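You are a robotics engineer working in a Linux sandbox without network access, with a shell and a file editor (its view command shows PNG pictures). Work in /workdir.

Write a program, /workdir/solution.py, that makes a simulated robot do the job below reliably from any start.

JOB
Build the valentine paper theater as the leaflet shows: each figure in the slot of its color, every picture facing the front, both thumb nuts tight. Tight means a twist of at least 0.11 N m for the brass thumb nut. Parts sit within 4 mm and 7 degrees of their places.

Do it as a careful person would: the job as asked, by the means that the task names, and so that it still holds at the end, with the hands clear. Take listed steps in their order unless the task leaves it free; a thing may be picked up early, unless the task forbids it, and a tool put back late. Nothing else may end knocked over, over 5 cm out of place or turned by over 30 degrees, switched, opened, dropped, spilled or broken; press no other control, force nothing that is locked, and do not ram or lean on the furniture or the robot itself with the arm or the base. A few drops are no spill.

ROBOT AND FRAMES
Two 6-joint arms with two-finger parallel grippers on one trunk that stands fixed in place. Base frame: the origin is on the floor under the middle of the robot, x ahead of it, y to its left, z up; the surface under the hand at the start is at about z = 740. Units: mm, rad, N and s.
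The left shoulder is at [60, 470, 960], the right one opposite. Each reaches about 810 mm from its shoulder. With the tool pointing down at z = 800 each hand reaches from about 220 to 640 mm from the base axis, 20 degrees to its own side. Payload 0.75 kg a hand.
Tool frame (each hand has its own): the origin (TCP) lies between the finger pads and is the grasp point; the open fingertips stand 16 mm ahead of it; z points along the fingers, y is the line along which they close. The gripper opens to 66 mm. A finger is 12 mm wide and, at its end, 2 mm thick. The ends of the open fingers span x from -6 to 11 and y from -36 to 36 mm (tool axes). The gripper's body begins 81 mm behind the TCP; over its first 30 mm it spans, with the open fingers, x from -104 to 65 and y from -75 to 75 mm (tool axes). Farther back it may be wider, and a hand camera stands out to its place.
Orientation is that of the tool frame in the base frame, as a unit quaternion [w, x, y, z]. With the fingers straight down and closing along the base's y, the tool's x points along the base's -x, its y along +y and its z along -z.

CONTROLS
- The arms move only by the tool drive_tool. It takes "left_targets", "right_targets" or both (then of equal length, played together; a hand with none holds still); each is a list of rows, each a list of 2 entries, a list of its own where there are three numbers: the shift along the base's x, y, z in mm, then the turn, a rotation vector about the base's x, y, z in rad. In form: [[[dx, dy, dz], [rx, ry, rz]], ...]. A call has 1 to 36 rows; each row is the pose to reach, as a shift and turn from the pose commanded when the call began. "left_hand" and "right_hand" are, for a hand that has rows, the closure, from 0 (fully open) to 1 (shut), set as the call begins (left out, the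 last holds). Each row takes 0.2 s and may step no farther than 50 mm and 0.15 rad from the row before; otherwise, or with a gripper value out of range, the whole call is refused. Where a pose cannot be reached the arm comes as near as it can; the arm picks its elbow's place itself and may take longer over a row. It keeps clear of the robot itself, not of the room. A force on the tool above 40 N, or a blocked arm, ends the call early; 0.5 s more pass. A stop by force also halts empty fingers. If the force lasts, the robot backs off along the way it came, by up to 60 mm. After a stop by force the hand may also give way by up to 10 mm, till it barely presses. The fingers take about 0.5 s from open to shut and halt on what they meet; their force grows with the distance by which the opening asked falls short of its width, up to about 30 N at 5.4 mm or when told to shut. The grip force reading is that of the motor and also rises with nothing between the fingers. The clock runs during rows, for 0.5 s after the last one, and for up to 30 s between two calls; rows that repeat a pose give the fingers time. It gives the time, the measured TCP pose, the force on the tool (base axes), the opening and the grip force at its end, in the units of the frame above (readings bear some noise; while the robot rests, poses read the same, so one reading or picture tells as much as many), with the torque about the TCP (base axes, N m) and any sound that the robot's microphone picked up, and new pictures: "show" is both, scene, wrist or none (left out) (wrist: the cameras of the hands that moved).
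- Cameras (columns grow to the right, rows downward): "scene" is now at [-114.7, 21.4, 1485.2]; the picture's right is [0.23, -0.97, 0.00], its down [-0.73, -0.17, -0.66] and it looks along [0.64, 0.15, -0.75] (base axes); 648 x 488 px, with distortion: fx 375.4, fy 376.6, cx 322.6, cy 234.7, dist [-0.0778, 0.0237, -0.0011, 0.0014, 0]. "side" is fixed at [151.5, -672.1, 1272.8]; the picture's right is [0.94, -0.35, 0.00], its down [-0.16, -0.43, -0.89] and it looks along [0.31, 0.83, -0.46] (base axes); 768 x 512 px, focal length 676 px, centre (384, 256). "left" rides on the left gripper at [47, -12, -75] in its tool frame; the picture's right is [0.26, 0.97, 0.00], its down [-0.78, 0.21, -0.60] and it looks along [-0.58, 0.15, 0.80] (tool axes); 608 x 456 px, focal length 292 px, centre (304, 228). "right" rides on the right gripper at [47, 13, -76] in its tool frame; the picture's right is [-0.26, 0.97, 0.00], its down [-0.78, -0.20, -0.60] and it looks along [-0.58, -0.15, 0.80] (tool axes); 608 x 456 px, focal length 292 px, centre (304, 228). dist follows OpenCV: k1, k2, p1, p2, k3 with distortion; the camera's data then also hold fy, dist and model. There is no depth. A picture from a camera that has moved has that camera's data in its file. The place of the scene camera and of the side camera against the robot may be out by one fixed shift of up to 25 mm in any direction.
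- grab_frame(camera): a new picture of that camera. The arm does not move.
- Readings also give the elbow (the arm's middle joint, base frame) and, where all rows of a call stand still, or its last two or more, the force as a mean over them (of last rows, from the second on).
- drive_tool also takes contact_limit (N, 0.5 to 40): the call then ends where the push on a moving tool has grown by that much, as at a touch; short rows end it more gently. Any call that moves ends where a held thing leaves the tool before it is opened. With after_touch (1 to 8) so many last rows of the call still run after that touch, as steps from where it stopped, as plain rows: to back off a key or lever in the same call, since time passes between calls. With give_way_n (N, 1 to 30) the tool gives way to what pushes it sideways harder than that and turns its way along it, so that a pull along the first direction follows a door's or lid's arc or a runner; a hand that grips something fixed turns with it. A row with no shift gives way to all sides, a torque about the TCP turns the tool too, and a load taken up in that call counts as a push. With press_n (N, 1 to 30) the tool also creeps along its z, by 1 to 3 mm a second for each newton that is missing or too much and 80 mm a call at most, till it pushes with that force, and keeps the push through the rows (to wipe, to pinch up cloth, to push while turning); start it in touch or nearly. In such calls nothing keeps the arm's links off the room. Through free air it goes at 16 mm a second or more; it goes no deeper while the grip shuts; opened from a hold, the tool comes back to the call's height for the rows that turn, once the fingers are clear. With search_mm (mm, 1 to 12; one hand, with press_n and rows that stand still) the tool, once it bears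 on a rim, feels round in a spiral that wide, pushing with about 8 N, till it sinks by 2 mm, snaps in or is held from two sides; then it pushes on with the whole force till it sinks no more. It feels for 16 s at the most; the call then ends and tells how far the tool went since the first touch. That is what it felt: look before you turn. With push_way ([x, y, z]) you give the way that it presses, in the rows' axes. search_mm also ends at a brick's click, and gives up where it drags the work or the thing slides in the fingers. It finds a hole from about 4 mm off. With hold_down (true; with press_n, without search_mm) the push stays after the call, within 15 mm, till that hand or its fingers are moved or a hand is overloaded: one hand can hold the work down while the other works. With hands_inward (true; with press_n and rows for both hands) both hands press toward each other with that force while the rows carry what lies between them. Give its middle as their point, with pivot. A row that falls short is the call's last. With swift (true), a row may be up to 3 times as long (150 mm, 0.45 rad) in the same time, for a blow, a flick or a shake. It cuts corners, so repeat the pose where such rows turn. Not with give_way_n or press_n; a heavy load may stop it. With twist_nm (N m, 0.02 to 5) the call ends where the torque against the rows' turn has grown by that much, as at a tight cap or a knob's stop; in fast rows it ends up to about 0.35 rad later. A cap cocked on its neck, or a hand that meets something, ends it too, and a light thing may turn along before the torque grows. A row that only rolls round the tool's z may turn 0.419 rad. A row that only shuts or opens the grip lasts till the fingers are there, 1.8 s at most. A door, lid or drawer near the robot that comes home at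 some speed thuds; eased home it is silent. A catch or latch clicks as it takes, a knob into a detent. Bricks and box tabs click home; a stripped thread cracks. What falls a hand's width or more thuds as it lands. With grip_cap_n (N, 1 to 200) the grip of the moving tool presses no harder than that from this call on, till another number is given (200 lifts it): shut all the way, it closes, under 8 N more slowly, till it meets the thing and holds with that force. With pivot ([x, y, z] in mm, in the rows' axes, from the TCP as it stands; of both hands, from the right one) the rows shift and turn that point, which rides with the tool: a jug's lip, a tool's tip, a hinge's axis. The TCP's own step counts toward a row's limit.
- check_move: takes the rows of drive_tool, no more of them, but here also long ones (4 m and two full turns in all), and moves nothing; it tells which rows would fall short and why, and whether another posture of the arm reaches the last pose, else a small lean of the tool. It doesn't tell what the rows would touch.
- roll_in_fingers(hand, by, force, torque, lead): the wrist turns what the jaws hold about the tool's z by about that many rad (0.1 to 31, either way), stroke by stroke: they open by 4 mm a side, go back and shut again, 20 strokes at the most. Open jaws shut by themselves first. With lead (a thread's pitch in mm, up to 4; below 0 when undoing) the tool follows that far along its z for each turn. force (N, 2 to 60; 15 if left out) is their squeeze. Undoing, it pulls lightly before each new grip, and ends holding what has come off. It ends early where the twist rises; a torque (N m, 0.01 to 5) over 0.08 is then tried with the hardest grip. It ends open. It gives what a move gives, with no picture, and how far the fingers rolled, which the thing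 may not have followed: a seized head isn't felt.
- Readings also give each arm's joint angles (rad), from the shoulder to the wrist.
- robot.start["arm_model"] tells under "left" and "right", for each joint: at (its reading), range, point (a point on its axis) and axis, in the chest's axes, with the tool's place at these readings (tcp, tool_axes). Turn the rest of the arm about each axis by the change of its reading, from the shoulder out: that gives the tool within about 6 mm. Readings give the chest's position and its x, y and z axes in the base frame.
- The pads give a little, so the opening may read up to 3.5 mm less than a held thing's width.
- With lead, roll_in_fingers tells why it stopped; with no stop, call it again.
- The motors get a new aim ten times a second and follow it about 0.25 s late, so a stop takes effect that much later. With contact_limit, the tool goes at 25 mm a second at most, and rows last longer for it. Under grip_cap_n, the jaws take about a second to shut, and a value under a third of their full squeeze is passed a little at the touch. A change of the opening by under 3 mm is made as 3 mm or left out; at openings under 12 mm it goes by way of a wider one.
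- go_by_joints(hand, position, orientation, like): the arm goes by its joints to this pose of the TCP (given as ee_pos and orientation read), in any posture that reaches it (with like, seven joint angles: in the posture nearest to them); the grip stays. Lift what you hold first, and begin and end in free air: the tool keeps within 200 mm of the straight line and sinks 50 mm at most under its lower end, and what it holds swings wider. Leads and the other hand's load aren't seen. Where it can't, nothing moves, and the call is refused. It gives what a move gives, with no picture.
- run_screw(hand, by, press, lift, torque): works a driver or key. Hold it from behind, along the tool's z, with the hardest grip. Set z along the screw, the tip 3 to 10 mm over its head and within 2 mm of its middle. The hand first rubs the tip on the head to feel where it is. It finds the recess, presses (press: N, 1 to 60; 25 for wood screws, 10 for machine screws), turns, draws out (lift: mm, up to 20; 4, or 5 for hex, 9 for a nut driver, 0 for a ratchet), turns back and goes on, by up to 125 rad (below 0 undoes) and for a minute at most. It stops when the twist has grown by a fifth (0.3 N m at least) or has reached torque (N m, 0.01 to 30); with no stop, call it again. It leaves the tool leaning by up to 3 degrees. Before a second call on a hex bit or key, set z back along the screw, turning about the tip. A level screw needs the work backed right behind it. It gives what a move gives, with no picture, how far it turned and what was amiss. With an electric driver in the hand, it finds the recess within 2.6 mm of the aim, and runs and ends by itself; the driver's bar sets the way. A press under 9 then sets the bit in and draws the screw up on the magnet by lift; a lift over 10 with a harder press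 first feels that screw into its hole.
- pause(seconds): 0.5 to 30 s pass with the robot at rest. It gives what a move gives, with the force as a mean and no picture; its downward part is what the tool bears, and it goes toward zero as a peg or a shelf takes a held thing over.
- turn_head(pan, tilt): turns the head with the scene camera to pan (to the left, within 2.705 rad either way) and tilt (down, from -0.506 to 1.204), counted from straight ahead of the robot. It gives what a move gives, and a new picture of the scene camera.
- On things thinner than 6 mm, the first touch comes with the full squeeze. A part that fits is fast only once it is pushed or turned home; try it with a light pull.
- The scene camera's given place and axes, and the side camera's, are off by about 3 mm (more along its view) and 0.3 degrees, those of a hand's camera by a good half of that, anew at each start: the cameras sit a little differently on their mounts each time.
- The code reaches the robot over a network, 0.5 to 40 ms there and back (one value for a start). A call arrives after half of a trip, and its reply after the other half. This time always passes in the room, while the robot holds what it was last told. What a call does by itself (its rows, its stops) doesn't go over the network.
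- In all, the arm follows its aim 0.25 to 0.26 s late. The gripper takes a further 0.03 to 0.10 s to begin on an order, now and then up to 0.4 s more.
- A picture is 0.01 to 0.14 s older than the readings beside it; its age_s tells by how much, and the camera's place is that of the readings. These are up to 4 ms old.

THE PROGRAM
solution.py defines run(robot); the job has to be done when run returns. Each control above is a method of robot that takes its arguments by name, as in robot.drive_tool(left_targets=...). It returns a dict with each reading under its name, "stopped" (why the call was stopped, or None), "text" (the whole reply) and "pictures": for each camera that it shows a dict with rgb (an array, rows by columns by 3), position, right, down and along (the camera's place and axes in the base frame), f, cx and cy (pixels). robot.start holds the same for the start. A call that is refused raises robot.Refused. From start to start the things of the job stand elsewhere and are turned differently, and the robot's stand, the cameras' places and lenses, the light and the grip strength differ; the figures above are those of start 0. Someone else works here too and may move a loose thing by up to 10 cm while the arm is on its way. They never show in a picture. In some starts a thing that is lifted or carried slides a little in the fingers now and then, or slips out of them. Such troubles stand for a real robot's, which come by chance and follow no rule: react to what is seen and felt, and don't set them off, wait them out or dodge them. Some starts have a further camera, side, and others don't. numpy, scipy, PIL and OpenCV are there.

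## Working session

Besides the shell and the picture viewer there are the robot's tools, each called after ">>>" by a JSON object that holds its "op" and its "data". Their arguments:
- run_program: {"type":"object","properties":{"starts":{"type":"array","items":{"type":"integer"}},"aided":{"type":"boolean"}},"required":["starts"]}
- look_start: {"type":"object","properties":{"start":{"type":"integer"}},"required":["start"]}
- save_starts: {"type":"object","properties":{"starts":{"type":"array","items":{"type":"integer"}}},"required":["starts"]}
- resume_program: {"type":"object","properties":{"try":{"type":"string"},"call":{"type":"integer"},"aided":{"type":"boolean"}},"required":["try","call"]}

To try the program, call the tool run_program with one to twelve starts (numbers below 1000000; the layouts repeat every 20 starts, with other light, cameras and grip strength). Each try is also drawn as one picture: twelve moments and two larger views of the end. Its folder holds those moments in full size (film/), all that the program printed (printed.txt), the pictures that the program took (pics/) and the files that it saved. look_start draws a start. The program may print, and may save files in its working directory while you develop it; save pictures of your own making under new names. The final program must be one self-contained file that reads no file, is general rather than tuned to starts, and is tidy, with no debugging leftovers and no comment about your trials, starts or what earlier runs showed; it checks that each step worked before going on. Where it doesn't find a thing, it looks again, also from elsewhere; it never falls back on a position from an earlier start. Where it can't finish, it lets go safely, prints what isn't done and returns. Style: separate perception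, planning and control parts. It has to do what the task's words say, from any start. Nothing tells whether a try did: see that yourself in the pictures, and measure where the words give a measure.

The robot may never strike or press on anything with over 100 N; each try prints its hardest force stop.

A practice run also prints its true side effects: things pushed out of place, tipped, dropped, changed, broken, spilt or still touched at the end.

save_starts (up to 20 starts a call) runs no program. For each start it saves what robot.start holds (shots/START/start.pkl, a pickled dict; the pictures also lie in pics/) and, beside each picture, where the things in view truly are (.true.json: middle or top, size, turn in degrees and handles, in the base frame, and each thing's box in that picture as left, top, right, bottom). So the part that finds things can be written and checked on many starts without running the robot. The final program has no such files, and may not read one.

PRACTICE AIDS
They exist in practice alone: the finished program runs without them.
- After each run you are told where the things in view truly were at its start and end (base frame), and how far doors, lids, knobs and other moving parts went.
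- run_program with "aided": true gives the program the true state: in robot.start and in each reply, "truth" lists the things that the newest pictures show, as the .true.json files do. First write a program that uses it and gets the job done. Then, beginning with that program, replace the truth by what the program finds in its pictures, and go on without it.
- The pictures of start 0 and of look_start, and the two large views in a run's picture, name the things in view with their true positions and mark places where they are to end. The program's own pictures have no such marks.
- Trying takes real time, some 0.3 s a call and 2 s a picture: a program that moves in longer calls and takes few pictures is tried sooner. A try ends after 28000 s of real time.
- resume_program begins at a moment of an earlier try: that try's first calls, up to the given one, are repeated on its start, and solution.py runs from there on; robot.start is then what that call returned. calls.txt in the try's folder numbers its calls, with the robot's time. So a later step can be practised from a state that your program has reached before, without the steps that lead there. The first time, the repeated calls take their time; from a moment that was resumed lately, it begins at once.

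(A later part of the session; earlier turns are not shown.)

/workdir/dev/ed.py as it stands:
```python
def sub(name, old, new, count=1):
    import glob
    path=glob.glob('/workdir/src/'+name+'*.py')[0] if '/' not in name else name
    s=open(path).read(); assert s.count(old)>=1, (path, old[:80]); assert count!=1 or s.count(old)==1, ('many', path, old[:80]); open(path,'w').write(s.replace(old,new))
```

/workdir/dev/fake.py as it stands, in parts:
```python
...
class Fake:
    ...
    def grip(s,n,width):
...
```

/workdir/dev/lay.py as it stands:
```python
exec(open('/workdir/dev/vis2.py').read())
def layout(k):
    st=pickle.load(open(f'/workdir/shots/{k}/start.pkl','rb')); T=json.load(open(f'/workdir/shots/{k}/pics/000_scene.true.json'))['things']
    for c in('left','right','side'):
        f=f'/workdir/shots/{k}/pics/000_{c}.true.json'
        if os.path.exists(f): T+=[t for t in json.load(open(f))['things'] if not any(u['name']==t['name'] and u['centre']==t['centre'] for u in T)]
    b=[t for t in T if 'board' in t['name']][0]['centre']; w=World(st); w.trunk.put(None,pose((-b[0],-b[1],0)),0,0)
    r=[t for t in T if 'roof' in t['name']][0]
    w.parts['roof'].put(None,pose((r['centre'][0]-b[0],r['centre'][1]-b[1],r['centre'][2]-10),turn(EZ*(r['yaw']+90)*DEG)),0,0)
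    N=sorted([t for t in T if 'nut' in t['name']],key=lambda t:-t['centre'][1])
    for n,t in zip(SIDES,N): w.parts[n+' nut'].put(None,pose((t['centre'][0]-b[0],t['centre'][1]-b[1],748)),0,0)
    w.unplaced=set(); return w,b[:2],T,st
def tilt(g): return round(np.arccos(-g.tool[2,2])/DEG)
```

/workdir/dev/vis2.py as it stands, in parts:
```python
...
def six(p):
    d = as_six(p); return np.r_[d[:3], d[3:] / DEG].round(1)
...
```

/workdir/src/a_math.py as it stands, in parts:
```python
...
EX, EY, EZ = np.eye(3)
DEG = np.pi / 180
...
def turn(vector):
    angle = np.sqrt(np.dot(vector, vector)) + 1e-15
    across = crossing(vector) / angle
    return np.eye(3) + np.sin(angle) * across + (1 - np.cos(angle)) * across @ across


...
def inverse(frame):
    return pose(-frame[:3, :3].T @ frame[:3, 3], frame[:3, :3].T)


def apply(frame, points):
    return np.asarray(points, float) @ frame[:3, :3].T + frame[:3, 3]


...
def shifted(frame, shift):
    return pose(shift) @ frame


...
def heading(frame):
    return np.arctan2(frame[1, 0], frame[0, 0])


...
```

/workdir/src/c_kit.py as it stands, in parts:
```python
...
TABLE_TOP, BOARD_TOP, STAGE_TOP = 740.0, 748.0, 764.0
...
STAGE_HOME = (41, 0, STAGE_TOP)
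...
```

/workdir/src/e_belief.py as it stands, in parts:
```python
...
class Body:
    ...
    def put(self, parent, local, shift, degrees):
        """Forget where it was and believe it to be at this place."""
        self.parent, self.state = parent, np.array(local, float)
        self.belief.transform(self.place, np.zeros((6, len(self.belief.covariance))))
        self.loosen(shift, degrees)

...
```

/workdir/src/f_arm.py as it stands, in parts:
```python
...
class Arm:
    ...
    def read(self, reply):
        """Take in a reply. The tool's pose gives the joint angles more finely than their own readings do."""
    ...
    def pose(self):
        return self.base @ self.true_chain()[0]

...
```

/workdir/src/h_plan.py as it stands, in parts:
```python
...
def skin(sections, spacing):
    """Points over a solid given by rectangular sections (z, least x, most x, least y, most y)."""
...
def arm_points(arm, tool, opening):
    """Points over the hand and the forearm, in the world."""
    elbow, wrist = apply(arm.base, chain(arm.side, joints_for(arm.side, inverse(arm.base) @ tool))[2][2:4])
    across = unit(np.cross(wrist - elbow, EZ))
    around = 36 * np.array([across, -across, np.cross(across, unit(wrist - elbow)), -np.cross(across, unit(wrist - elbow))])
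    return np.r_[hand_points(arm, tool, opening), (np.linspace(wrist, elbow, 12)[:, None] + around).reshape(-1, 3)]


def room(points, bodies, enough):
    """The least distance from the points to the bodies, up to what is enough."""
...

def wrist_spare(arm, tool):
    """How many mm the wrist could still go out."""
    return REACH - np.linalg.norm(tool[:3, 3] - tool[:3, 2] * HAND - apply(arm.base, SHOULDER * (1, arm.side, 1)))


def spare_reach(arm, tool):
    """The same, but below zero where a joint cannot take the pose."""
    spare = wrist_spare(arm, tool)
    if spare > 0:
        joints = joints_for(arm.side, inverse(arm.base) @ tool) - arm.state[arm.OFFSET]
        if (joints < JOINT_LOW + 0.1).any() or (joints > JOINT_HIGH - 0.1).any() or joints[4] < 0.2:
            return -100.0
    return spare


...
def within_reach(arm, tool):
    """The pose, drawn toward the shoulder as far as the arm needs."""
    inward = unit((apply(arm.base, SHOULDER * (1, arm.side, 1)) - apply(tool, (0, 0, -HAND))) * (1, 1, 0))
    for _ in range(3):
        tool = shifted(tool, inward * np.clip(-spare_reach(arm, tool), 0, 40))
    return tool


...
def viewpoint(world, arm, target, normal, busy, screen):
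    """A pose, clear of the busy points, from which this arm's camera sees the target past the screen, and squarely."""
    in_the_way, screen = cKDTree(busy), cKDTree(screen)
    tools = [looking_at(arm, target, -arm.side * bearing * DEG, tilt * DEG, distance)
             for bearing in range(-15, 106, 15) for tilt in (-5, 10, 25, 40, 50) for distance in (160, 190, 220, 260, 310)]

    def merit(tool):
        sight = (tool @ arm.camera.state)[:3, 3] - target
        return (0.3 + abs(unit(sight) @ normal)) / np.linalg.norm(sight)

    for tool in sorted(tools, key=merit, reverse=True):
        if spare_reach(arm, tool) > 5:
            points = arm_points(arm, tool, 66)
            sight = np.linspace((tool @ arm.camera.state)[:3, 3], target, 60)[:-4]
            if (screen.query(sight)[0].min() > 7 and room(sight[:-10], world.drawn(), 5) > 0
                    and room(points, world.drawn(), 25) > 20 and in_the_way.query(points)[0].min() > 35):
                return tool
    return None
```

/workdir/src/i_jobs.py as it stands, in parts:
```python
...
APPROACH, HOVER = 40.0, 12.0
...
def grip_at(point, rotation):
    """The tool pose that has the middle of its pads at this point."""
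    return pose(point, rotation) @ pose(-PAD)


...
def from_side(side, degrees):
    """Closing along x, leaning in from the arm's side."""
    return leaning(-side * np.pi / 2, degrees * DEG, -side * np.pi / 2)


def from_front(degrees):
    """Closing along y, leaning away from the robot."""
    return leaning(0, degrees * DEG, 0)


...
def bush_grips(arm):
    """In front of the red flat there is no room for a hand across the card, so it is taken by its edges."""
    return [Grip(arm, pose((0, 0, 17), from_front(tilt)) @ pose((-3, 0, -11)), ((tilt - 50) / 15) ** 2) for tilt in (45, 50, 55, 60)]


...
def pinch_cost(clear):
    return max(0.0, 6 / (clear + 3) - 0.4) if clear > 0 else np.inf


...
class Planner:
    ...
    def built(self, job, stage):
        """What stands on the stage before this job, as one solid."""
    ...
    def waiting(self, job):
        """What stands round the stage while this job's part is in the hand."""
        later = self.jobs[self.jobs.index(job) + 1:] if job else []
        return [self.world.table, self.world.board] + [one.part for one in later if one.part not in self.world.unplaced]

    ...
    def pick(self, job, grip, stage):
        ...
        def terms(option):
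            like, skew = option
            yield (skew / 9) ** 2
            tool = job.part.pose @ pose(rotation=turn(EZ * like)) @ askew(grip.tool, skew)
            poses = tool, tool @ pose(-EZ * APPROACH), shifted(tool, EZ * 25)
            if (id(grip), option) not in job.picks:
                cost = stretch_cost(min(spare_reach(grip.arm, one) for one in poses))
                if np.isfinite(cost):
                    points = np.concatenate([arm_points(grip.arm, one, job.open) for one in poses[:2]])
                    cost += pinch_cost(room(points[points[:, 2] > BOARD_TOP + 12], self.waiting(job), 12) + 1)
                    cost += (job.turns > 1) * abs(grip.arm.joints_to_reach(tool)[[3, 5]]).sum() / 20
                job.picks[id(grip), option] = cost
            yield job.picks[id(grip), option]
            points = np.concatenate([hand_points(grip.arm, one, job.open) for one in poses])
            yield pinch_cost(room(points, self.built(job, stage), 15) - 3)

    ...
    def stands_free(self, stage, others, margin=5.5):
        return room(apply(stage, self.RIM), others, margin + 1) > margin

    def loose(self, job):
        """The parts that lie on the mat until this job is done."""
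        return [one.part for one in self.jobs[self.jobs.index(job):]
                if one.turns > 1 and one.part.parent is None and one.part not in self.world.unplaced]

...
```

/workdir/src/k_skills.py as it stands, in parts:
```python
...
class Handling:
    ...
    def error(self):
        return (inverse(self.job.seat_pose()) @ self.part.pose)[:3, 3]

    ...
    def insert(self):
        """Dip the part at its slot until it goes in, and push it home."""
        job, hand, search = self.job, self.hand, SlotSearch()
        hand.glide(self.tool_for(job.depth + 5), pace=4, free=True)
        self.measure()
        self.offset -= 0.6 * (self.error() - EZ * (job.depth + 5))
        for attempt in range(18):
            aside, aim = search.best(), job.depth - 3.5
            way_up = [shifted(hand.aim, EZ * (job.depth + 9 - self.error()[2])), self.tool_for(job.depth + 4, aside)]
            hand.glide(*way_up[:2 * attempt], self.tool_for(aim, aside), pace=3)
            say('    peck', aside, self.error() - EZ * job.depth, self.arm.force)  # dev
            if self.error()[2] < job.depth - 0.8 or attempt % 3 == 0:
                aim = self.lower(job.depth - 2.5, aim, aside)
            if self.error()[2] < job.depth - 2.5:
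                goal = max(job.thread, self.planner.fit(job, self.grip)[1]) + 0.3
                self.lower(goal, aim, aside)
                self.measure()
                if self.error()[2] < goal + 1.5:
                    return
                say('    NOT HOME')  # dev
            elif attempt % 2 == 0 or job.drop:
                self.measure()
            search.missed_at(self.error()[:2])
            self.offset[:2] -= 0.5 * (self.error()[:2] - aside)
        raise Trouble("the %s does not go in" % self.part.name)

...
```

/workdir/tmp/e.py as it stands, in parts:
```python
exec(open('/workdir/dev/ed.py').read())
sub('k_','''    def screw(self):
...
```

View /workdir/tmp/a.png

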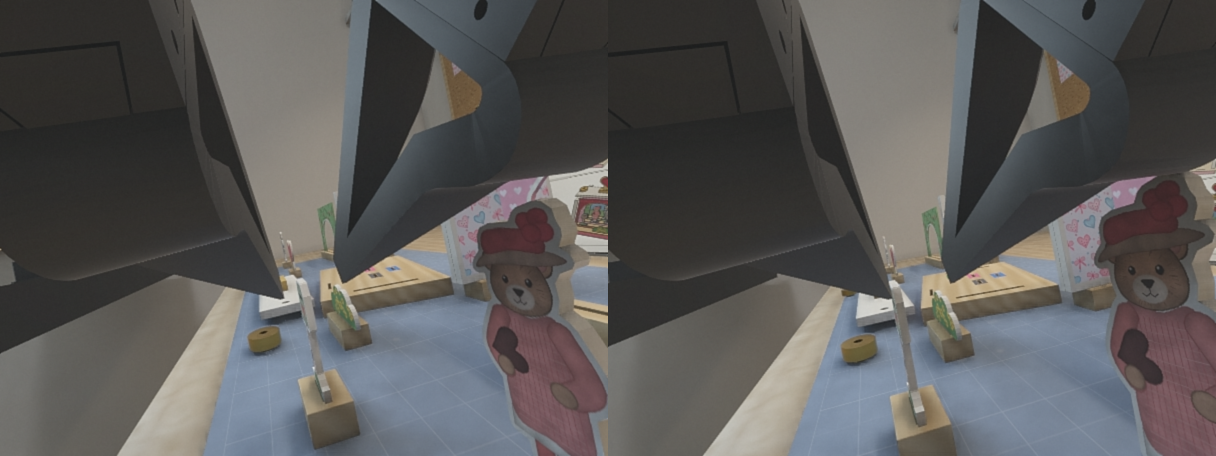

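```bash
cd /workdir && cat dev/plans.py; grep -n "_points\|room(\|skin(" src/*.py dev/fake.py | cut -c1-170
```

```text
exec(open('/workdir/dev/lay.py').read())
for k in eval(sys.argv[1]):
    w,b,T,st=layout(k); P=Planner(w); t=time.time(); out=[]
    for i,j in enumerate(P.jobs):
        for n in range(4):
            p=P.better_place(j)
            if P.roof_is_in_the_way(j):
                w.parts['roof'].put(None,P.ROOF_REST,0,0); out.append('PARK'); P.forget(); continue
            if not p: break
            g,S=p; w.stage.put(None,S,0,0); out.append(f'[{g.arm.name[0]}{np.sign(g.tool[1,3]):+.0f} {tilt(g)}:{S[0,3]:.0f},{S[1,3]:.0f},{heading(S)/DEG:.0f}]')
        c,g=P.choose(j,w.stage.pose); out.append(f'{c:.1f}/{tilt(g)}'+(f'd{P.fit(j,g)[1]}' if P.fit(j,g)[1] else '')+(f's{P.pick(j,g,w.stage.pose)[1][1]}' if P.pick(j,g,w.stage.pose)[1][1] else '')+(f'w{g.sweep/DEG:.0f}' if g.sweep else '') if g else '-')
        j.part.put(w.stage,j.seat,0,0)
    out.append('home' if P.first_pull(None,pose(STAGE_HOME)) else 'NOHOME')
    print(k,b,len(P.places),round(time.time()-t),'s',*out,flush=True)
src/h_plan.py:8:def skin(sections, spacing):
src/h_plan.py:19:FINGER_SKIN = np.r_[skin([(16.7, -3, 8.6, 0, 2.2), (5, -6, 11, 0, 7.5), (-15, -14, 17, 2, 17)], 4),
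src/h_plan.py:20:                    skin([(-15, -14, 17, 2, 17), (-45, -24, 26, 5, 27), (-72, -26, 26, 5, 27)], 9)]
src/h_plan.py:21:PALM_SKIN = np.r_[skin([(-72, -28, 26, -76, 76), (-100, -38, 32, -76, 76)], 11),
src/h_plan.py:22:                  skin([(-90, -110, -70, -24, 24), (-137, -110, -70, -24, 24)], 16),
src/h_plan.py:23:                  skin([(-100, -43, 22, -24, 24), (-140, -43, 43, -43, 43), (-225, -36, 36, -36, 36)], 18)]
src/h_plan.py:24:CAMERA_SKIN = skin([(-70, 30, 65, 0, 25), (-98, 30, 65, 0, 25)], 9)
src/h_plan.py:27:def hand_points(arm, tool, opening):
src/h_plan.py:32:def arm_points(arm, tool, opening):
src/h_plan.py:37:    return np.r_[hand_points(arm, tool, opening), (np.linspace(wrist, elbow, 12)[:, None] + around).reshape(-1, 3)]
src/h_plan.py:40:def room(points, bodies, enough):
src/h_plan.py:83:def load_points(part, local):
src/h_plan.py:85:    boxes = [skin([(low[2], low[0], high[0], low[1], high[1]), (high[2], low[0], high[0], low[1], high[1])], 12)
src/h_plan.py:102:    load, opening = (np.zeros((0, 3)), 66) if held is None else (load_points(held, held.state), arm.opening)
src/h_plan.py:104:    in_the_way = cKDTree(arm_points(other, other.pose, other.opening))
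src/h_plan.py:105:    keep_off = min(20.0, in_the_way.query(arm_points(arm, start, opening))[0].min() - 4)
src/h_plan.py:108:        points = np.r_[arm_points(arm, tool, opening), apply(tool, load)]
src/h_plan.py:109:        return room(points, bodies, 20) > 18 and in_the_way.query(points, distance_upper_bound=25)[0].min() > keep_off
src/h_plan.py:132:            points = arm_points(arm, tool, 66)
src/h_plan.py:134:            if (screen.query(sight)[0].min() > 7 and room(sight[:-10], world.drawn(), 5) > 0
src/h_plan.py:135:                    and room(points, world.drawn(), 25) > 20 and in_the_way.query(points)[0].min() > 35):
src/i_jobs.py:165:    RIM = np.array([point for point in skin([(z, -58, 58, -86, 86) for z in (-10, 0)], 5) if (abs(point[:2]) == (58, 86)).any()])
src/i_jobs.py:199:            points = np.concatenate([hand_points(grip.arm, tool, job.loose) for tool in job.tools(grip)])
src/i_jobs.py:200:            job.fits[id(grip)] = min((pinch_cost(room(points + EZ * drop, self.built(job, pose()), 12) + 1) + drop / 20, drop)
src/i_jobs.py:214:                    points = np.concatenate([arm_points(grip.arm, one, job.open) for one in poses[:2]])
src/i_jobs.py:215:                    cost += pinch_cost(room(points[points[:, 2] > BOARD_TOP + 12], self.waiting(job), 12) + 1)
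src/i_jobs.py:219:            points = np.concatenate([hand_points(grip.arm, one, job.open) for one in poses])
src/i_jobs.py:220:            yield pinch_cost(room(points, self.built(job, stage), 15) - 3)
src/i_jobs.py:243:            points = np.concatenate([arm_points(grip.arm, shifted(tool, EZ * drop), job.loose) for tool in tools])
src/i_jobs.py:244:            yield pinch_cost(room(points, self.waiting(job), 12) - margin / 2)
src/i_jobs.py:249:        return room(apply(stage, self.RIM), others, margin + 1) > margin
src/i_jobs.py:288:            yield pinch_cost(room(hand_points(grip.arm, grip.tool, 22), self.built(job, pose())[:1], 3) + 5)
src/i_jobs.py:289:            points = np.concatenate([arm_points(grip.arm, stage @ grip.tool, 22) for stage in path])
src/i_jobs.py:290:            yield pinch_cost(room(points, around, 12) - 2)
src/k_skills.py:108:        busy = np.concatenate([arm_points(self.arm, tool, job.loose) for tool in tools])
src/k_skills.py:109:        screen = arm_points(self.arm, self.tool_for(job.depth + 3), job.shut)
src/l_run.py:151:            busy = arm_points(other, other.pose, 66)
dev/fake.py:77:        pts=arm_points(a,a.pose,A['open']); carried=A['held'] if A['held'] is not w.stage and A['held'] not in s.thread else None
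dev/fake.py:80:                r=room(pts,[b],1)
dev/fake.py:82:                if carried and not s.engaged.get(carried) and carried.pose[2,3]>A['z0']+16 and room(load_points(carried,carried.pose),[b],1)<-2 and apart(c
dev/fake.py:83:        o=w.other(a); d=cKDTree(arm_points(o,o.pose,s.A[o.name]['open'])).query(pts,distance_upper_bound=12)[0].min()
dev/fake.py:97:                if room(line,[p],1)<0.3 and width<1:
```

```bash
cd /workdir && export OMP_NUM_THREADS=1 OPENBLAS_NUM_THREADS=1; (python dev/plans.py "[0,1,2,5,6,7]" > tmp/p_old1.txt &) ; python dev/plans.py "[9,10,15,17,18,4]" > tmp/p_old2.txt; sleep 5; cat tmp/p_old?.txt; python - <<'EOF'
exec(open('/workdir/dev/ed.py').read())
sub('h_','''FINGER_SKIN = np.r_[skin([(16.7, -3, 8.6, 0, 2.2), (5, -6, 11, 0, 7.5), (-15, -14, 17, 2, 17)], 4),
                    skin([(-15, -14, 17, 2, 17), (-45, -24, 26, 5, 27), (-72, -26, 26, 5, 27)], 9)]
PALM_SKIN = np.r_[skin([(-72, -28, 26, -76, 76), (-100, -38, 32, -76, 76)], 11),
                  skin([(-90, -110, -70, -24, 24), (-137, -110, -70, -24, 24)], 16),
                  skin([(-100, -43, 22, -24, 24), (-140, -43, 43, -43, 43), (-225, -36, 36, -36, 36)], 18)]
CAMERA_SKIN = skin([(-70, 30, 65, 0, 25), (-98, 30, 65, 0, 25)], 9)


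def hand_points(arm, tool, opening):
    finger = FINGER_SKIN + EY * opening / 2
    return apply(tool, np.r_[finger, finger * (1, -1, 1), PALM_SKIN, CAMERA_SKIN * (1, -arm.side, 1)])
''','''TIP_SKIN = skin([(16.7, -3, 8.6, 0, 2.2), (5, -6, 11, 0, 7.5), (-15, -14, 17, 2, 17), (-24, -17, 19.7, 3, 20)], 4)
FINGER_SKIN = skin([(-24, -17, 19.7, 3, 20), (-45, -24, 26, 5, 27), (-72, -26, 26, 5, 27)], 9)
PALM_SKIN = np.r_[skin([(-72, -28, 26, -76, 76), (-100, -38, 32, -76, 76)], 11),
                  skin([(-90, -110, -70, -24, 24), (-137, -110, -70, -24, 24)], 13),
                  skin([(-100, -43, 22, -24, 24), (-140, -43, 43, -43, 43), (-225, -36, 36, -36, 36)], 18)]
CAMERA_SKIN = skin([(-70, 30, 65, 0, 25), (-98, 30, 65, 0, 25)], 9)

# The robot's own deck, which ends at this x and z of the base frame, and the balls (x, y, z, radius) that it keeps off it.
DECK = (166, 814)
HAND_BALLS = np.array([(0, 36, 10, 26), (0, -36, 10, 26), (38, 0, -78, 44), (0, 45, -85, 51), (0, -45, -85, 51), (0, 0, -200, 45)])


def hand_points(arm, tool, opening):
    """Points over the hand, those of the fingertips first."""
    fingers = [(part + EY * opening / 2) * (1, side, 1) for part in (TIP_SKIN, FINGER_SKIN) for side in (1, -1)]
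    return apply(tool, np.concatenate(fingers + [PALM_SKIN, CAMERA_SKIN * (1, -arm.side, 1)]))
''')
sub('h_','''def wrist_spare(arm, tool):''','''def clearance(arm, tools, opening, bodies, floor=0.0):
    """How near the arm comes to the bodies, leaving out fingertips below the floor.

    Beyond the fingertips the points are so far apart that a card fits between them, so these count as nearer.
    """
    tips, rest = np.split(np.array([arm_points(arm, tool, opening) for tool in tools]), [2 * len(TIP_SKIN)], axis=1)
    return min(room(tips[tips[..., 2] > floor], bodies, 14) + 1, room(rest.reshape(-1, 3), bodies, 19) - 4.5)


def deck_spare(arm, tool):
    beyond = apply(inverse(arm.base) @ tool, HAND_BALLS[:, :3])[:, ::2] - DECK
    return (np.linalg.norm(np.maximum(beyond, 0), axis=1) - HAND_BALLS[:, 3]).min()


def wrist_spare(arm, tool):''')
sub('h_','''    """The same, but below zero where a joint cannot take the pose."""
    spare = wrist_spare(arm, tool)''','''    """The same, but less near the deck, and below zero where a joint cannot take the pose."""
    spare = min(wrist_spare(arm, tool), 1.5 * deck_spare(arm, tool))''')
sub('h_','''        return room(points, bodies, 20) > 18 and in_the_way''','''        return min(deck_spare(arm, tool), room(points, bodies, 20)) > 18 and in_the_way''')
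sub('h_',"        if spare_reach(arm, tool) > 5:","        if spare_reach(arm, tool) > 5 and deck_spare(arm, tool) > 20:")
sub('h_',"        tool = shifted(tool, inward * np.clip(-spare_reach(arm, tool), 0, 40))","        tool = shifted(tool, inward * np.clip(-spare_reach(arm, tool), 0, 40) * (deck_spare(arm, tool) > 0))")
sub('i_','''            points = np.concatenate([hand_points(grip.arm, tool, job.loose) for tool in job.tools(grip)])
            job.fits[id(grip)] = min((pinch_cost(room(points + EZ * drop, self.built(job, pose()), 12) + 1) + drop / 20, drop)
                                     for drop in range(0, job.drop + 1, 5))
''','''            stage = pose(STAGE_HOME)
            tools, theater = [stage @ tool for tool in job.tools(grip)], self.built(job, stage)
            costs = [(pinch_cost(clearance(grip.arm, [shifted(tool, EZ * drop) for tool in tools], job.loose, theater)), drop)
                     for drop in range(0, job.drop + 1, 5)]
            job.fits[id(grip)] = min((cost + drop / 20, drop) for cost, drop in costs)
''')
sub('i_','''                    points = np.concatenate([arm_points(grip.arm, one, job.open) for one in poses[:2]])
                    cost += pinch_cost(room(points[points[:, 2] > BOARD_TOP + 12], self.waiting(job), 12) + 1)
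''','''                    cost += pinch_cost(clearance(grip.arm, poses[:3], job.open, self.waiting(job), BOARD_TOP + 12))
''')
sub('i_','''            poses = tool, tool @ pose(-EZ * APPROACH), shifted(tool, EZ * 25)
''','''            poses = tool, tool @ pose(-EZ * APPROACH / 2), tool @ pose(-EZ * APPROACH), shifted(tool, EZ * 25)
''')
sub('i_','''            points = np.concatenate([hand_points(grip.arm, one, job.open) for one in poses])
            yield pinch_cost(room(points, self.built(job, stage), 15) - 3)
''','''            yield pinch_cost(clearance(grip.arm, poses, job.open, self.built(job, stage)) - 3)
''')
sub('i_','''            points = np.concatenate([arm_points(grip.arm, shifted(tool, EZ * drop), job.loose) for tool in tools])
            yield pinch_cost(room(points, self.waiting(job), 12) - margin / 2)
''','''            tools = [shifted(tool, EZ * drop) for tool in tools]
            yield pinch_cost(clearance(grip.arm, tools, job.loose, self.waiting(job)) - margin / 2)
''')
sub('i_','''            points = np.concatenate([arm_points(grip.arm, stage @ grip.tool, 22) for stage in path])
            yield pinch_cost(room(points, around, 12) - 2)
''','''            yield pinch_cost(clearance(grip.arm, [stage @ grip.tool for stage in path], 22, around) - 2)
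''')
sub('i_',"pose((0, 0, 17), from_front(tilt))","pose((0, 0, 18.5), from_front(tilt))")
sub('k_',"if self.error()[2] < goal + 1.5:","if self.error()[2] < goal + 2.5:")
EOF
(python dev/plans.py "[0,1,2,5,6,7]" > tmp/p_new1.txt &) ; python dev/plans.py "[9,10,15,17,18,4]" > tmp/p_new2.txt; sleep 20; echo; cat tmp/p_new?.txt
```

```text
0 [460.0, 73.0] 173 27 s PARK [l+1 30:-3,-30,-12] 0.2/38 0.0/30 0.6/38 0.2/30 0.0/25 0.0/25 1.0/46 0.8/38d5 0.8/38d5 0.4/22 0.1/20 1.0/0w144 1.8/16w36 1.6/50 0.0/30 home
1 [460.0, 23.0] 173 31 s PARK [l+1 30:-15,-15,0] 0.0/30 0.0/30 0.4/30 0.2/30 0.0/25 0.0/25 0.8/38 0.6/30d5 0.6/30d5 0.5/30d5 0.3/30 1.1/0w144 1.4/8w54 1.6/50 0.0/30 home
2 [410.0, 23.0] 173 14 s 0.2/30 0.0/30 0.5/30 0.2/30 0.0/25 0.0/25 [l-1 50:-3,-15,0] 0.1/38 0.5/30d5 0.5/30d5 0.4/22 0.1/20 0.7/0w144 0.7/0w144 1.6/50 0.0/30 home
5 [510.0, 23.0] 173 33 s PARK [l+1 30:-15,-15,0] 0.4/38 0.4/38 0.9/38 0.4/38 0.0/25 0.2/35 2.7/46d10s4 1.4/38d5 1.1/38d5 1.1/38d5s4 0.8/40 1.9/16w36 2.2/16w36 1.6/50 0.1/38 home
6 [560.0, -27.0] 173 32 s PARK [l+1 40:-3,-30,-12] 0.3/38 [r-1 20:9,-30,12] [r+1 40:21,-15,36] 2.1/54 [r+1 40:9,-30,12] [r-1 30:21,-30,-36] 0.7/38 [r-1 30:-3,30,12] 1.5/46 0.5/35 0.2/35 [r-1 50:21,-45,-36] 3.3/46s12 [r-1 40:21,45,36] 1.5/38d5 [r-1 40:21,-45,-36] 0.7/38d5 [r-1 40:21,45,36] 3.8/46d10s12 1.6/50 2.8/24w36 [r-1 40:-3,-60,-36] 1.2/8w54 [r-1 50:-3,60,24] 1.6/50 0.1/38 home
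7 [460.0, -27.0] 173 21 s 0.1/30 [r-1 30:9,30,-12] 0.9/30 0.4/30 0.5/38 0.0/25 0.0/25 0.5/38 1.8/38d5 0.6/30d5 0.7/38d5 0.3/30 1.7/16w36 1.4/8w54 1.6/50 0.4/38 home
9 [460.0, 73.0] 173 20 s [l+1 30:-3,-30,-12] 0.2/38 0.0/30 0.6/38 0.2/30 0.0/25 0.0/25 1.0/46 0.8/38d5 0.8/38d5 0.4/22 0.1/20 1.0/0w144 1.9/16w36 1.6/50 0.0/30 home
10 [510.0, 23.0] 173 34 s PARK [l+1 30:-15,-15,0] 0.4/38 0.4/38 0.9/38 0.4/38 0.0/25 0.2/35 2.7/46d10s4 1.4/38d5 1.1/38d5 1.1/38d5s4 0.8/40 1.9/16w36 2.2/16w36 1.6/50 0.1/38 home
15 [560.0, -27.0] 173 30 s PARK [l+1 40:-3,-30,-12] 0.3/38 [r-1 20:9,-30,12] [r+1 40:21,-15,36] 2.1/54 [r+1 40:9,-30,12] [r-1 30:21,-30,-36] 0.7/38 [r-1 30:-3,30,12] 1.5/46 0.5/35 0.2/35 [r-1 50:21,-45,-36] 3.3/46s12 [r-1 40:21,45,36] 1.5/38d5 [r-1 40:21,-45,-36] 0.7/38d5 [r-1 40:21,45,36] 3.8/46d10s12 1.6/50 2.8/24w36 [r-1 40:9,-60,-36] 1.6/16w54 [r-1 50:-3,60,24] 1.6/50 0.1/38 home
17 [560.0, 23.0] 173 66 s PARK [l+1 30:-3,-30,-12] 1.9/54 [r-1 30:-3,0,0] [r-1 30:-3,30,12] 0.8/38 [r-1 30:-3,0,0] [r-1 30:-3,-30,-12] 1.8/46 [r-1 30:-3,0,0] [r-1 30:-3,30,12] 0.6/38 0.2/35 0.8/45 [l+1 40:21,-45,-36] 4.0/46s-12 [l+1 40:21,45,36] 0.8/38d5 [l+1 40:21,-45,-36] 1.2/38d5 [l-1 50:-15,30,0] 3.4/38d5s12 0.8/40 2.1/16w36 [l-1 50:9,-60,-36] 2.2/16w36 [l+1 40:9,60,36] 1.6/50 0.0/30 home
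18 [410.0, -27.0] 173 16 s 0.0/30 0.1/38 0.4/30 0.4/38 0.0/25 0.0/25 0.2/38 1.0/38d5 0.5/30d5 0.6/30d5 0.3/30 1.8/16w36 0.8/0w144 1.6/50 0.1/38 home
4 [460.0, 23.0] 173 27 s [l+1 30:-15,-15,0] 0.0/30 0.0/30 0.4/30 0.2/30 0.0/25 0.0/25 0.8/38 0.6/30d5 0.6/30d5 0.5/30d5 0.3/30 1.1/0w144 1.4/8w54 1.6/50 0.0/30 home

0 [460.0, 73.0] 173 43 s PARK [l+1 30:-3,-30,-12] 0.7/38 0.0/30 0.6/38 0.2/30 0.0/25 0.0/25 1.2/38s-2 0.9/38d5 0.8/38d5 0.5/22s2 0.1/20 1.1/0w144 1.8/16w36 1.6/50 0.0/30 home
1 [460.0, 23.0] 173 48 s PARK [l+1 30:-15,-15,0] 0.0/30 0.0/30 0.4/30 0.2/30 0.0/25 0.0/25 0.9/38s-2 0.7/38d5 0.7/30d5 0.5/30d5s2 0.3/30 1.1/0w144 1.4/8w54 1.6/50 0.0/30 home
2 [410.0, 23.0] 173 24 s 0.2/30 0.0/30 0.6/30 0.2/30 0.0/25 0.0/25 [l-1 50:-3,-15,0] 0.3/38s-2 0.5/30d5 0.5/30d5 0.5/22s2 0.1/20 0.8/0w144 0.7/0w144 1.8/45 0.0/30 home
5 [510.0, 23.0] 173 63 s PARK [l+1 30:-15,-15,0] 0.8/30 0.6/38 0.9/38 0.4/38 0.0/25 0.2/35 3.0/46d20s-4 1.5/46d10 1.2/46d10 1.1/38d5s4 0.8/40 1.9/16w36 2.3/16w36 1.6/50 0.2/38 home
6 [560.0, -27.0] 173 46 s PARK [l+1 40:-3,-30,-12] 0.8/30 - 0.8/38 [r-1 30:-3,30,12] 1.5/46 0.5/35 0.2/35 [r-1 50:21,-45,-36] 3.5/38s-12 [r-1 40:21,45,36] 1.5/46d10 [r-1 40:21,-45,-36] 0.7/38d5 [r-1 40:21,45,36] 3.8/46d10s12 1.6/50 2.8/24w36 [r-1 40:-3,-60,-36] 1.3/8w54 [r-1 50:-3,60,24] 1.6/50 0.1/38 home
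7 [460.0, -27.0] 173 34 s 0.2/30 [r-1 30:9,30,-12] 1.2/30 0.4/30 0.5/38 0.0/25 0.0/25 0.6/38s-2 1.9/46d10 0.7/30d5 0.8/38d5s2 0.3/30 1.8/16w36 1.4/8w54 1.6/50 0.4/38 home
9 [460.0, 73.0] 173 29 s [l+1 30:-3,-30,-12] 0.7/38 0.0/30 0.6/38 0.2/30 0.0/25 0.0/25 1.2/38s-2 0.9/38d5 0.8/38d5 0.5/22s2 0.1/20 1.0/0w144 1.9/16w36 1.6/50 0.0/30 home
10 [510.0, 23.0] 173 57 s PARK [l+1 30:-15,-15,0] 0.8/30 0.6/38 0.9/38 0.4/38 0.0/25 0.2/35 3.0/46d20s-4 1.5/46d10 1.2/46d10 1.1/38d5s4 0.8/40 1.9/16w36 2.2/16w36 1.6/50 0.2/38 home
15 [560.0, -27.0] 173 44 s PARK [l+1 40:-3,-30,-12] 0.8/30 - 0.8/38 [r-1 30:-3,30,12] 1.5/46 0.5/35 0.2/35 [r-1 50:21,-45,-36] 3.5/38s-12 [r-1 40:21,45,36] 1.5/46d10 [r-1 40:21,-45,-36] 0.7/38d5 [r-1 40:21,45,36] 3.8/46d10s12 1.6/50 2.8/24w36 [r-1 40:9,-60,-36] 1.6/16w54 [r-1 50:-3,60,24] 1.6/50 0.1/38 home
17 [560.0, 23.0] 173 63 s PARK - [l+1 30:21,0,24] 2.4/38 [l+1 30:-3,-30,-12] 1.9/46 [l+1 30:-3,0,0] [r-1 30:-3,30,12] 0.6/38 0.2/35 0.8/45 [l+1 40:21,-45,-36] 4.4/46d10s-12 [l+1 40:21,30,36] 1.1/46d10 [l+1 40:21,-45,-36] 1.2/46d10 [l-1 50:-15,30,0] 3.6/38d5s12 0.8/40 2.1/16w36 [l-1 50:9,-60,-36] 2.2/16w36 [l+1 40:9,60,36] 1.6/50 0.1/30 home
18 [410.0, -27.0] 173 28 s 0.0/30 0.4/30 0.4/30 0.4/38 0.0/25 0.0/25 0.4/38s-2 [r-1 50:-3,30,0] 0.5/30d5 0.5/30d5 0.5/22s2 0.2/20 0.8/0w144 0.7/0w144 1.8/45 0.0/30 home
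4 [460.0, 23.0] 173 40 s [l+1 30:-15,-15,0] 0.0/30 0.0/30 0.4/30 0.2/30 0.0/25 0.0/25 0.9/38s-2 0.7/38d5 0.7/30d5 0.5/30d5s2 0.8/20 1.2/8w54 1.4/8w54 1.6/50 0.0/30 home
```

```bash
cd /workdir && cat > tmp/t1.py <<'EOF'
exec(open('/workdir/dev/lay.py').read())
for k,ji in ((17,0),(6,1),(17,1),(6,0),(17,2),(6,3)):
    w,b,T,st=layout(k); P=Planner(w); w.parts['roof'].put(None,P.ROOF_REST,0,0); j=P.jobs[ji]; arm=j.grips[0].arm
    others=[w.board]+P.loose(j)
    places=[pose((x,y,STAGE_TOP),turn(EZ*yaw*DEG)) for yaw in range(-90,91,6) for y in range(-80,81,5) for x in range(-21,46,4)]
    places=[p for p in places if P.stands_free(p,others)] if ji in(0,1) and 0 else places
    print(k,j.part.name)
    for below in (13,5):
      for t in (38,42,46,50):
        g=grip_at((0,0,j.part.shape.boxes[0,1,2]-below),from_side(arm.side,t)); tool=j.part.pose@g
        c=clearance(arm,[tool,tool@pose(-EZ*20),tool@pose(-EZ*40)],20,P.waiting(j),760)
        out=[]
        for lim in (36,60,90):
            S=sorted([p for p in places if abs(heading(p))<(lim+1)*DEG],key=lambda p:-wrist_spare(arm,shifted(p@j.seat@g,EZ*22)))
            p=next(p for p in S if P.stands_free(p,others)); out.append((round(wrist_spare(arm,shifted(p@j.seat@g,EZ*22))),six(p)[[0,1,5]]))
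        print('  ',below,t,'clear',round(c,1),'grid',round(max(wrist_spare(arm,shifted(p@j.seat@g,EZ*22)) for p in P.places if P.stands_free(p,others))),*out)
EOF
python tmp/t1.py
```

```text
17 mail box
   13 38 clear 3.1 grid 2 (18, array([  7., -65., -30.])) (18, array([  7., -65., -30.])) (18, array([  7., -65., -30.]))
   13 42 clear -1.8 grid 13 (29, array([  7., -65., -30.])) (29, array([  7., -65., -30.])) (29, array([  7., -65., -30.]))
   13 46 clear -4.0 grid 22 (39, array([  7., -65., -30.])) (39, array([  7., -65., -30.])) (39, array([  7., -65., -30.]))
   13 50 clear -5.7 grid 31 (48, array([  7., -65., -30.])) (48, array([  7., -65., -30.])) (48, array([  7., -65., -30.]))
   5 38 clear 7.6 grid 2 (18, array([  7., -65., -30.])) (18, array([  7., -65., -30.])) (18, array([  7., -65., -30.]))
   5 42 clear 3.3 grid 13 (29, array([  7., -65., -30.])) (29, array([  7., -65., -30.])) (29, array([  7., -65., -30.]))
   5 46 clear -0.6 grid 22 (39, array([  7., -65., -30.])) (39, array([  7., -65., -30.])) (39, array([  7., -65., -30.]))
   5 50 clear -2.8 grid 31 (48, array([  7., -65., -30.])) (48, array([  7., -65., -30.])) (48, array([  7., -65., -30.]))
6 lamb
   13 38 clear 5.4 grid 19 (34, array([ 7., 65., 30.])) (45, array([27., 70., 60.])) (47, array([23., 75., 78.]))
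   13 42 clear 1.2 grid 30 (44, array([ 7., 65., 30.])) (57, array([27., 70., 60.])) (57, array([23., 75., 78.]))
   13 46 clear -1.9 grid 40 (54, array([ 7., 65., 30.])) (67, array([27., 70., 60.])) (67, array([27., 70., 60.]))
   13 50 clear -4.0 grid 50 (63, array([ 7., 65., 30.])) (77, array([27., 70., 60.])) (77, array([27., 70., 60.]))
   5 38 clear 10.3 grid 18 (33, array([ 7., 65., 30.])) (44, array([27., 70., 60.])) (46, array([23., 75., 78.]))
   5 42 clear 6.6 grid 29 (44, array([ 7., 65., 30.])) (56, array([27., 70., 60.])) (57, array([23., 75., 78.]))
   5 46 clear 3.4 grid 40 (54, array([ 7., 65., 30.])) (67, array([27., 70., 60.])) (67, array([27., 70., 60.]))
   5 50 clear -1.0 grid 49 (63, array([ 7., 65., 30.])) (77, array([27., 70., 60.])) (77, array([27., 70., 60.]))
17 lamb
   13 38 clear 5.4 grid 46 (60, array([ 7., 65., 30.])) (74, array([27., 70., 60.])) (79, array([23., 75., 78.]))
   13 42 clear 1.2 grid 57 (70, array([ 7., 65., 30.])) (86, array([27., 70., 60.])) (90, array([23., 75., 78.]))
   13 46 clear -1.9 grid 67 (80, array([15., 60., 36.])) (97, array([27., 70., 60.])) (99, array([23., 75., 78.]))
   13 50 clear -4.0 grid 76 (89, array([15., 60., 36.])) (107, array([27., 70., 60.])) (108, array([23., 75., 78.]))
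   5 38 clear 10.3 grid 45 (59, array([ 7., 65., 30.])) (74, array([27., 70., 60.])) (78, array([23., 75., 78.]))
   5 42 clear 6.6 grid 56 (69, array([ 7., 65., 30.])) (86, array([27., 70., 60.])) (89, array([23., 75., 78.]))
   5 46 clear 3.4 grid 67 (79, array([15., 60., 36.])) (97, array([27., 70., 60.])) (99, array([23., 75., 78.]))
   5 50 clear -1.0 grid 76 (89, array([15., 60., 36.])) (107, array([27., 70., 60.])) (108, array([23., 75., 78.]))
6 mail box
   13 38 clear 3.1 grid 33 (48, array([  7., -65., -30.])) (48, array([  7., -65., -30.])) (48, array([  7., -65., -30.]))
   13 42 clear -1.8 grid 43 (59, array([  7., -65., -30.])) (59, array([  7., -65., -30.])) (59, array([  7., -65., -30.]))
   13 46 clear -4.0 grid 52 (69, array([  7., -65., -30.])) (69, array([  7., -65., -30.])) (69, array([  7., -65., -30.]))
   13 50 clear -5.7 grid 61 (78, array([  7., -65., -30.])) (78, array([  7., -65., -30.])) (78, array([  7., -65., -30.]))
   5 38 clear 7.6 grid 33 (48, array([  7., -65., -30.])) (48, array([  7., -65., -30.])) (48, array([  7., -65., -30.]))
   5 42 clear 3.3 grid 43 (59, array([  7., -65., -30.])) (59, array([  7., -65., -30.])) (59, array([  7., -65., -30.]))
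   5 46 clear -0.6 grid 52 (69, array([  7., -65., -30.])) (69, array([  7., -65., -30.])) (69, array([  7., -65., -30.]))
   5 50 clear -2.8 grid 61 (78, array([  7., -65., -30.])) (78, array([  7., -65., -30.])) (78, array([  7., -65., -30.]))
17 bear
   13 38 clear 14.5 grid 10 (29, array([  7., -65., -30.])) (29, array([  7., -65., -30.])) (29, array([  7., -65., -30.]))
   13 42 clear 14.5 grid 22 (40, array([  7., -65., -30.])) (40, array([  7., -65., -30.])) (40, array([  7., -65., -30.]))
   13 46 clear 14.5 grid 32 (50, array([  7., -65., -30.])) (50, array([  7., -65., -30.])) (50, array([  7., -65., -30.]))
   13 50 clear 14.5 grid 42 (60, array([  7., -65., -30.])) (60, array([  7., -65., -30.])) (60, array([  7., -65., -30.]))
   5 38 clear 14.5 grid 10 (29, array([  7., -65., -30.])) (29, array([  7., -65., -30.])) (29, array([  7., -65., -30.]))
   5 42 clear 14.5 grid 21 (40, array([  7., -65., -30.])) (40, array([  7., -65., -30.])) (40, array([  7., -65., -30.]))
   5 46 clear 14.5 grid 32 (50, array([  7., -65., -30.])) (50, array([  7., -65., -30.])) (50, array([  7., -65., -30.]))
   5 50 clear 14.5 grid 42 (59, array([  7., -65., -30.])) (59, array([  7., -65., -30.])) (59, array([  7., -65., -30.]))
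6 puppy
   13 38 clear 14.5 grid 8 (27, array([ 7., 65., 30.])) (27, array([ 7., 65., 30.])) (27, array([ 7., 65., 30.]))
   13 42 clear 14.5 grid 19 (38, array([ 7., 65., 30.])) (38, array([ 7., 65., 30.])) (38, array([ 7., 65., 30.]))
   13 46 clear 14.5 grid 30 (48, array([ 7., 65., 30.])) (48, array([ 7., 65., 30.])) (48, array([ 7., 65., 30.]))
   13 50 clear 14.5 grid 40 (57, array([ 7., 65., 30.])) (57, array([ 7., 65., 30.])) (57, array([ 7., 65., 30.]))
   5 38 clear 14.5 grid 7 (26, array([ 7., 65., 30.])) (26, array([ 7., 65., 30.])) (26, array([ 7., 65., 30.]))
   5 42 clear 14.5 grid 18 (37, array([ 7., 65., 30.])) (37, array([ 7., 65., 30.])) (37, array([ 7., 65., 30.]))
   5 46 clear 14.5 grid 29 (47, array([ 7., 65., 30.])) (47, array([ 7., 65., 30.])) (47, array([ 7., 65., 30.]))
   5 50 clear 14.5 grid 39 (57, array([ 7., 65., 30.])) (57, array([ 7., 65., 30.])) (57, array([ 7., 65., 30.]))
```

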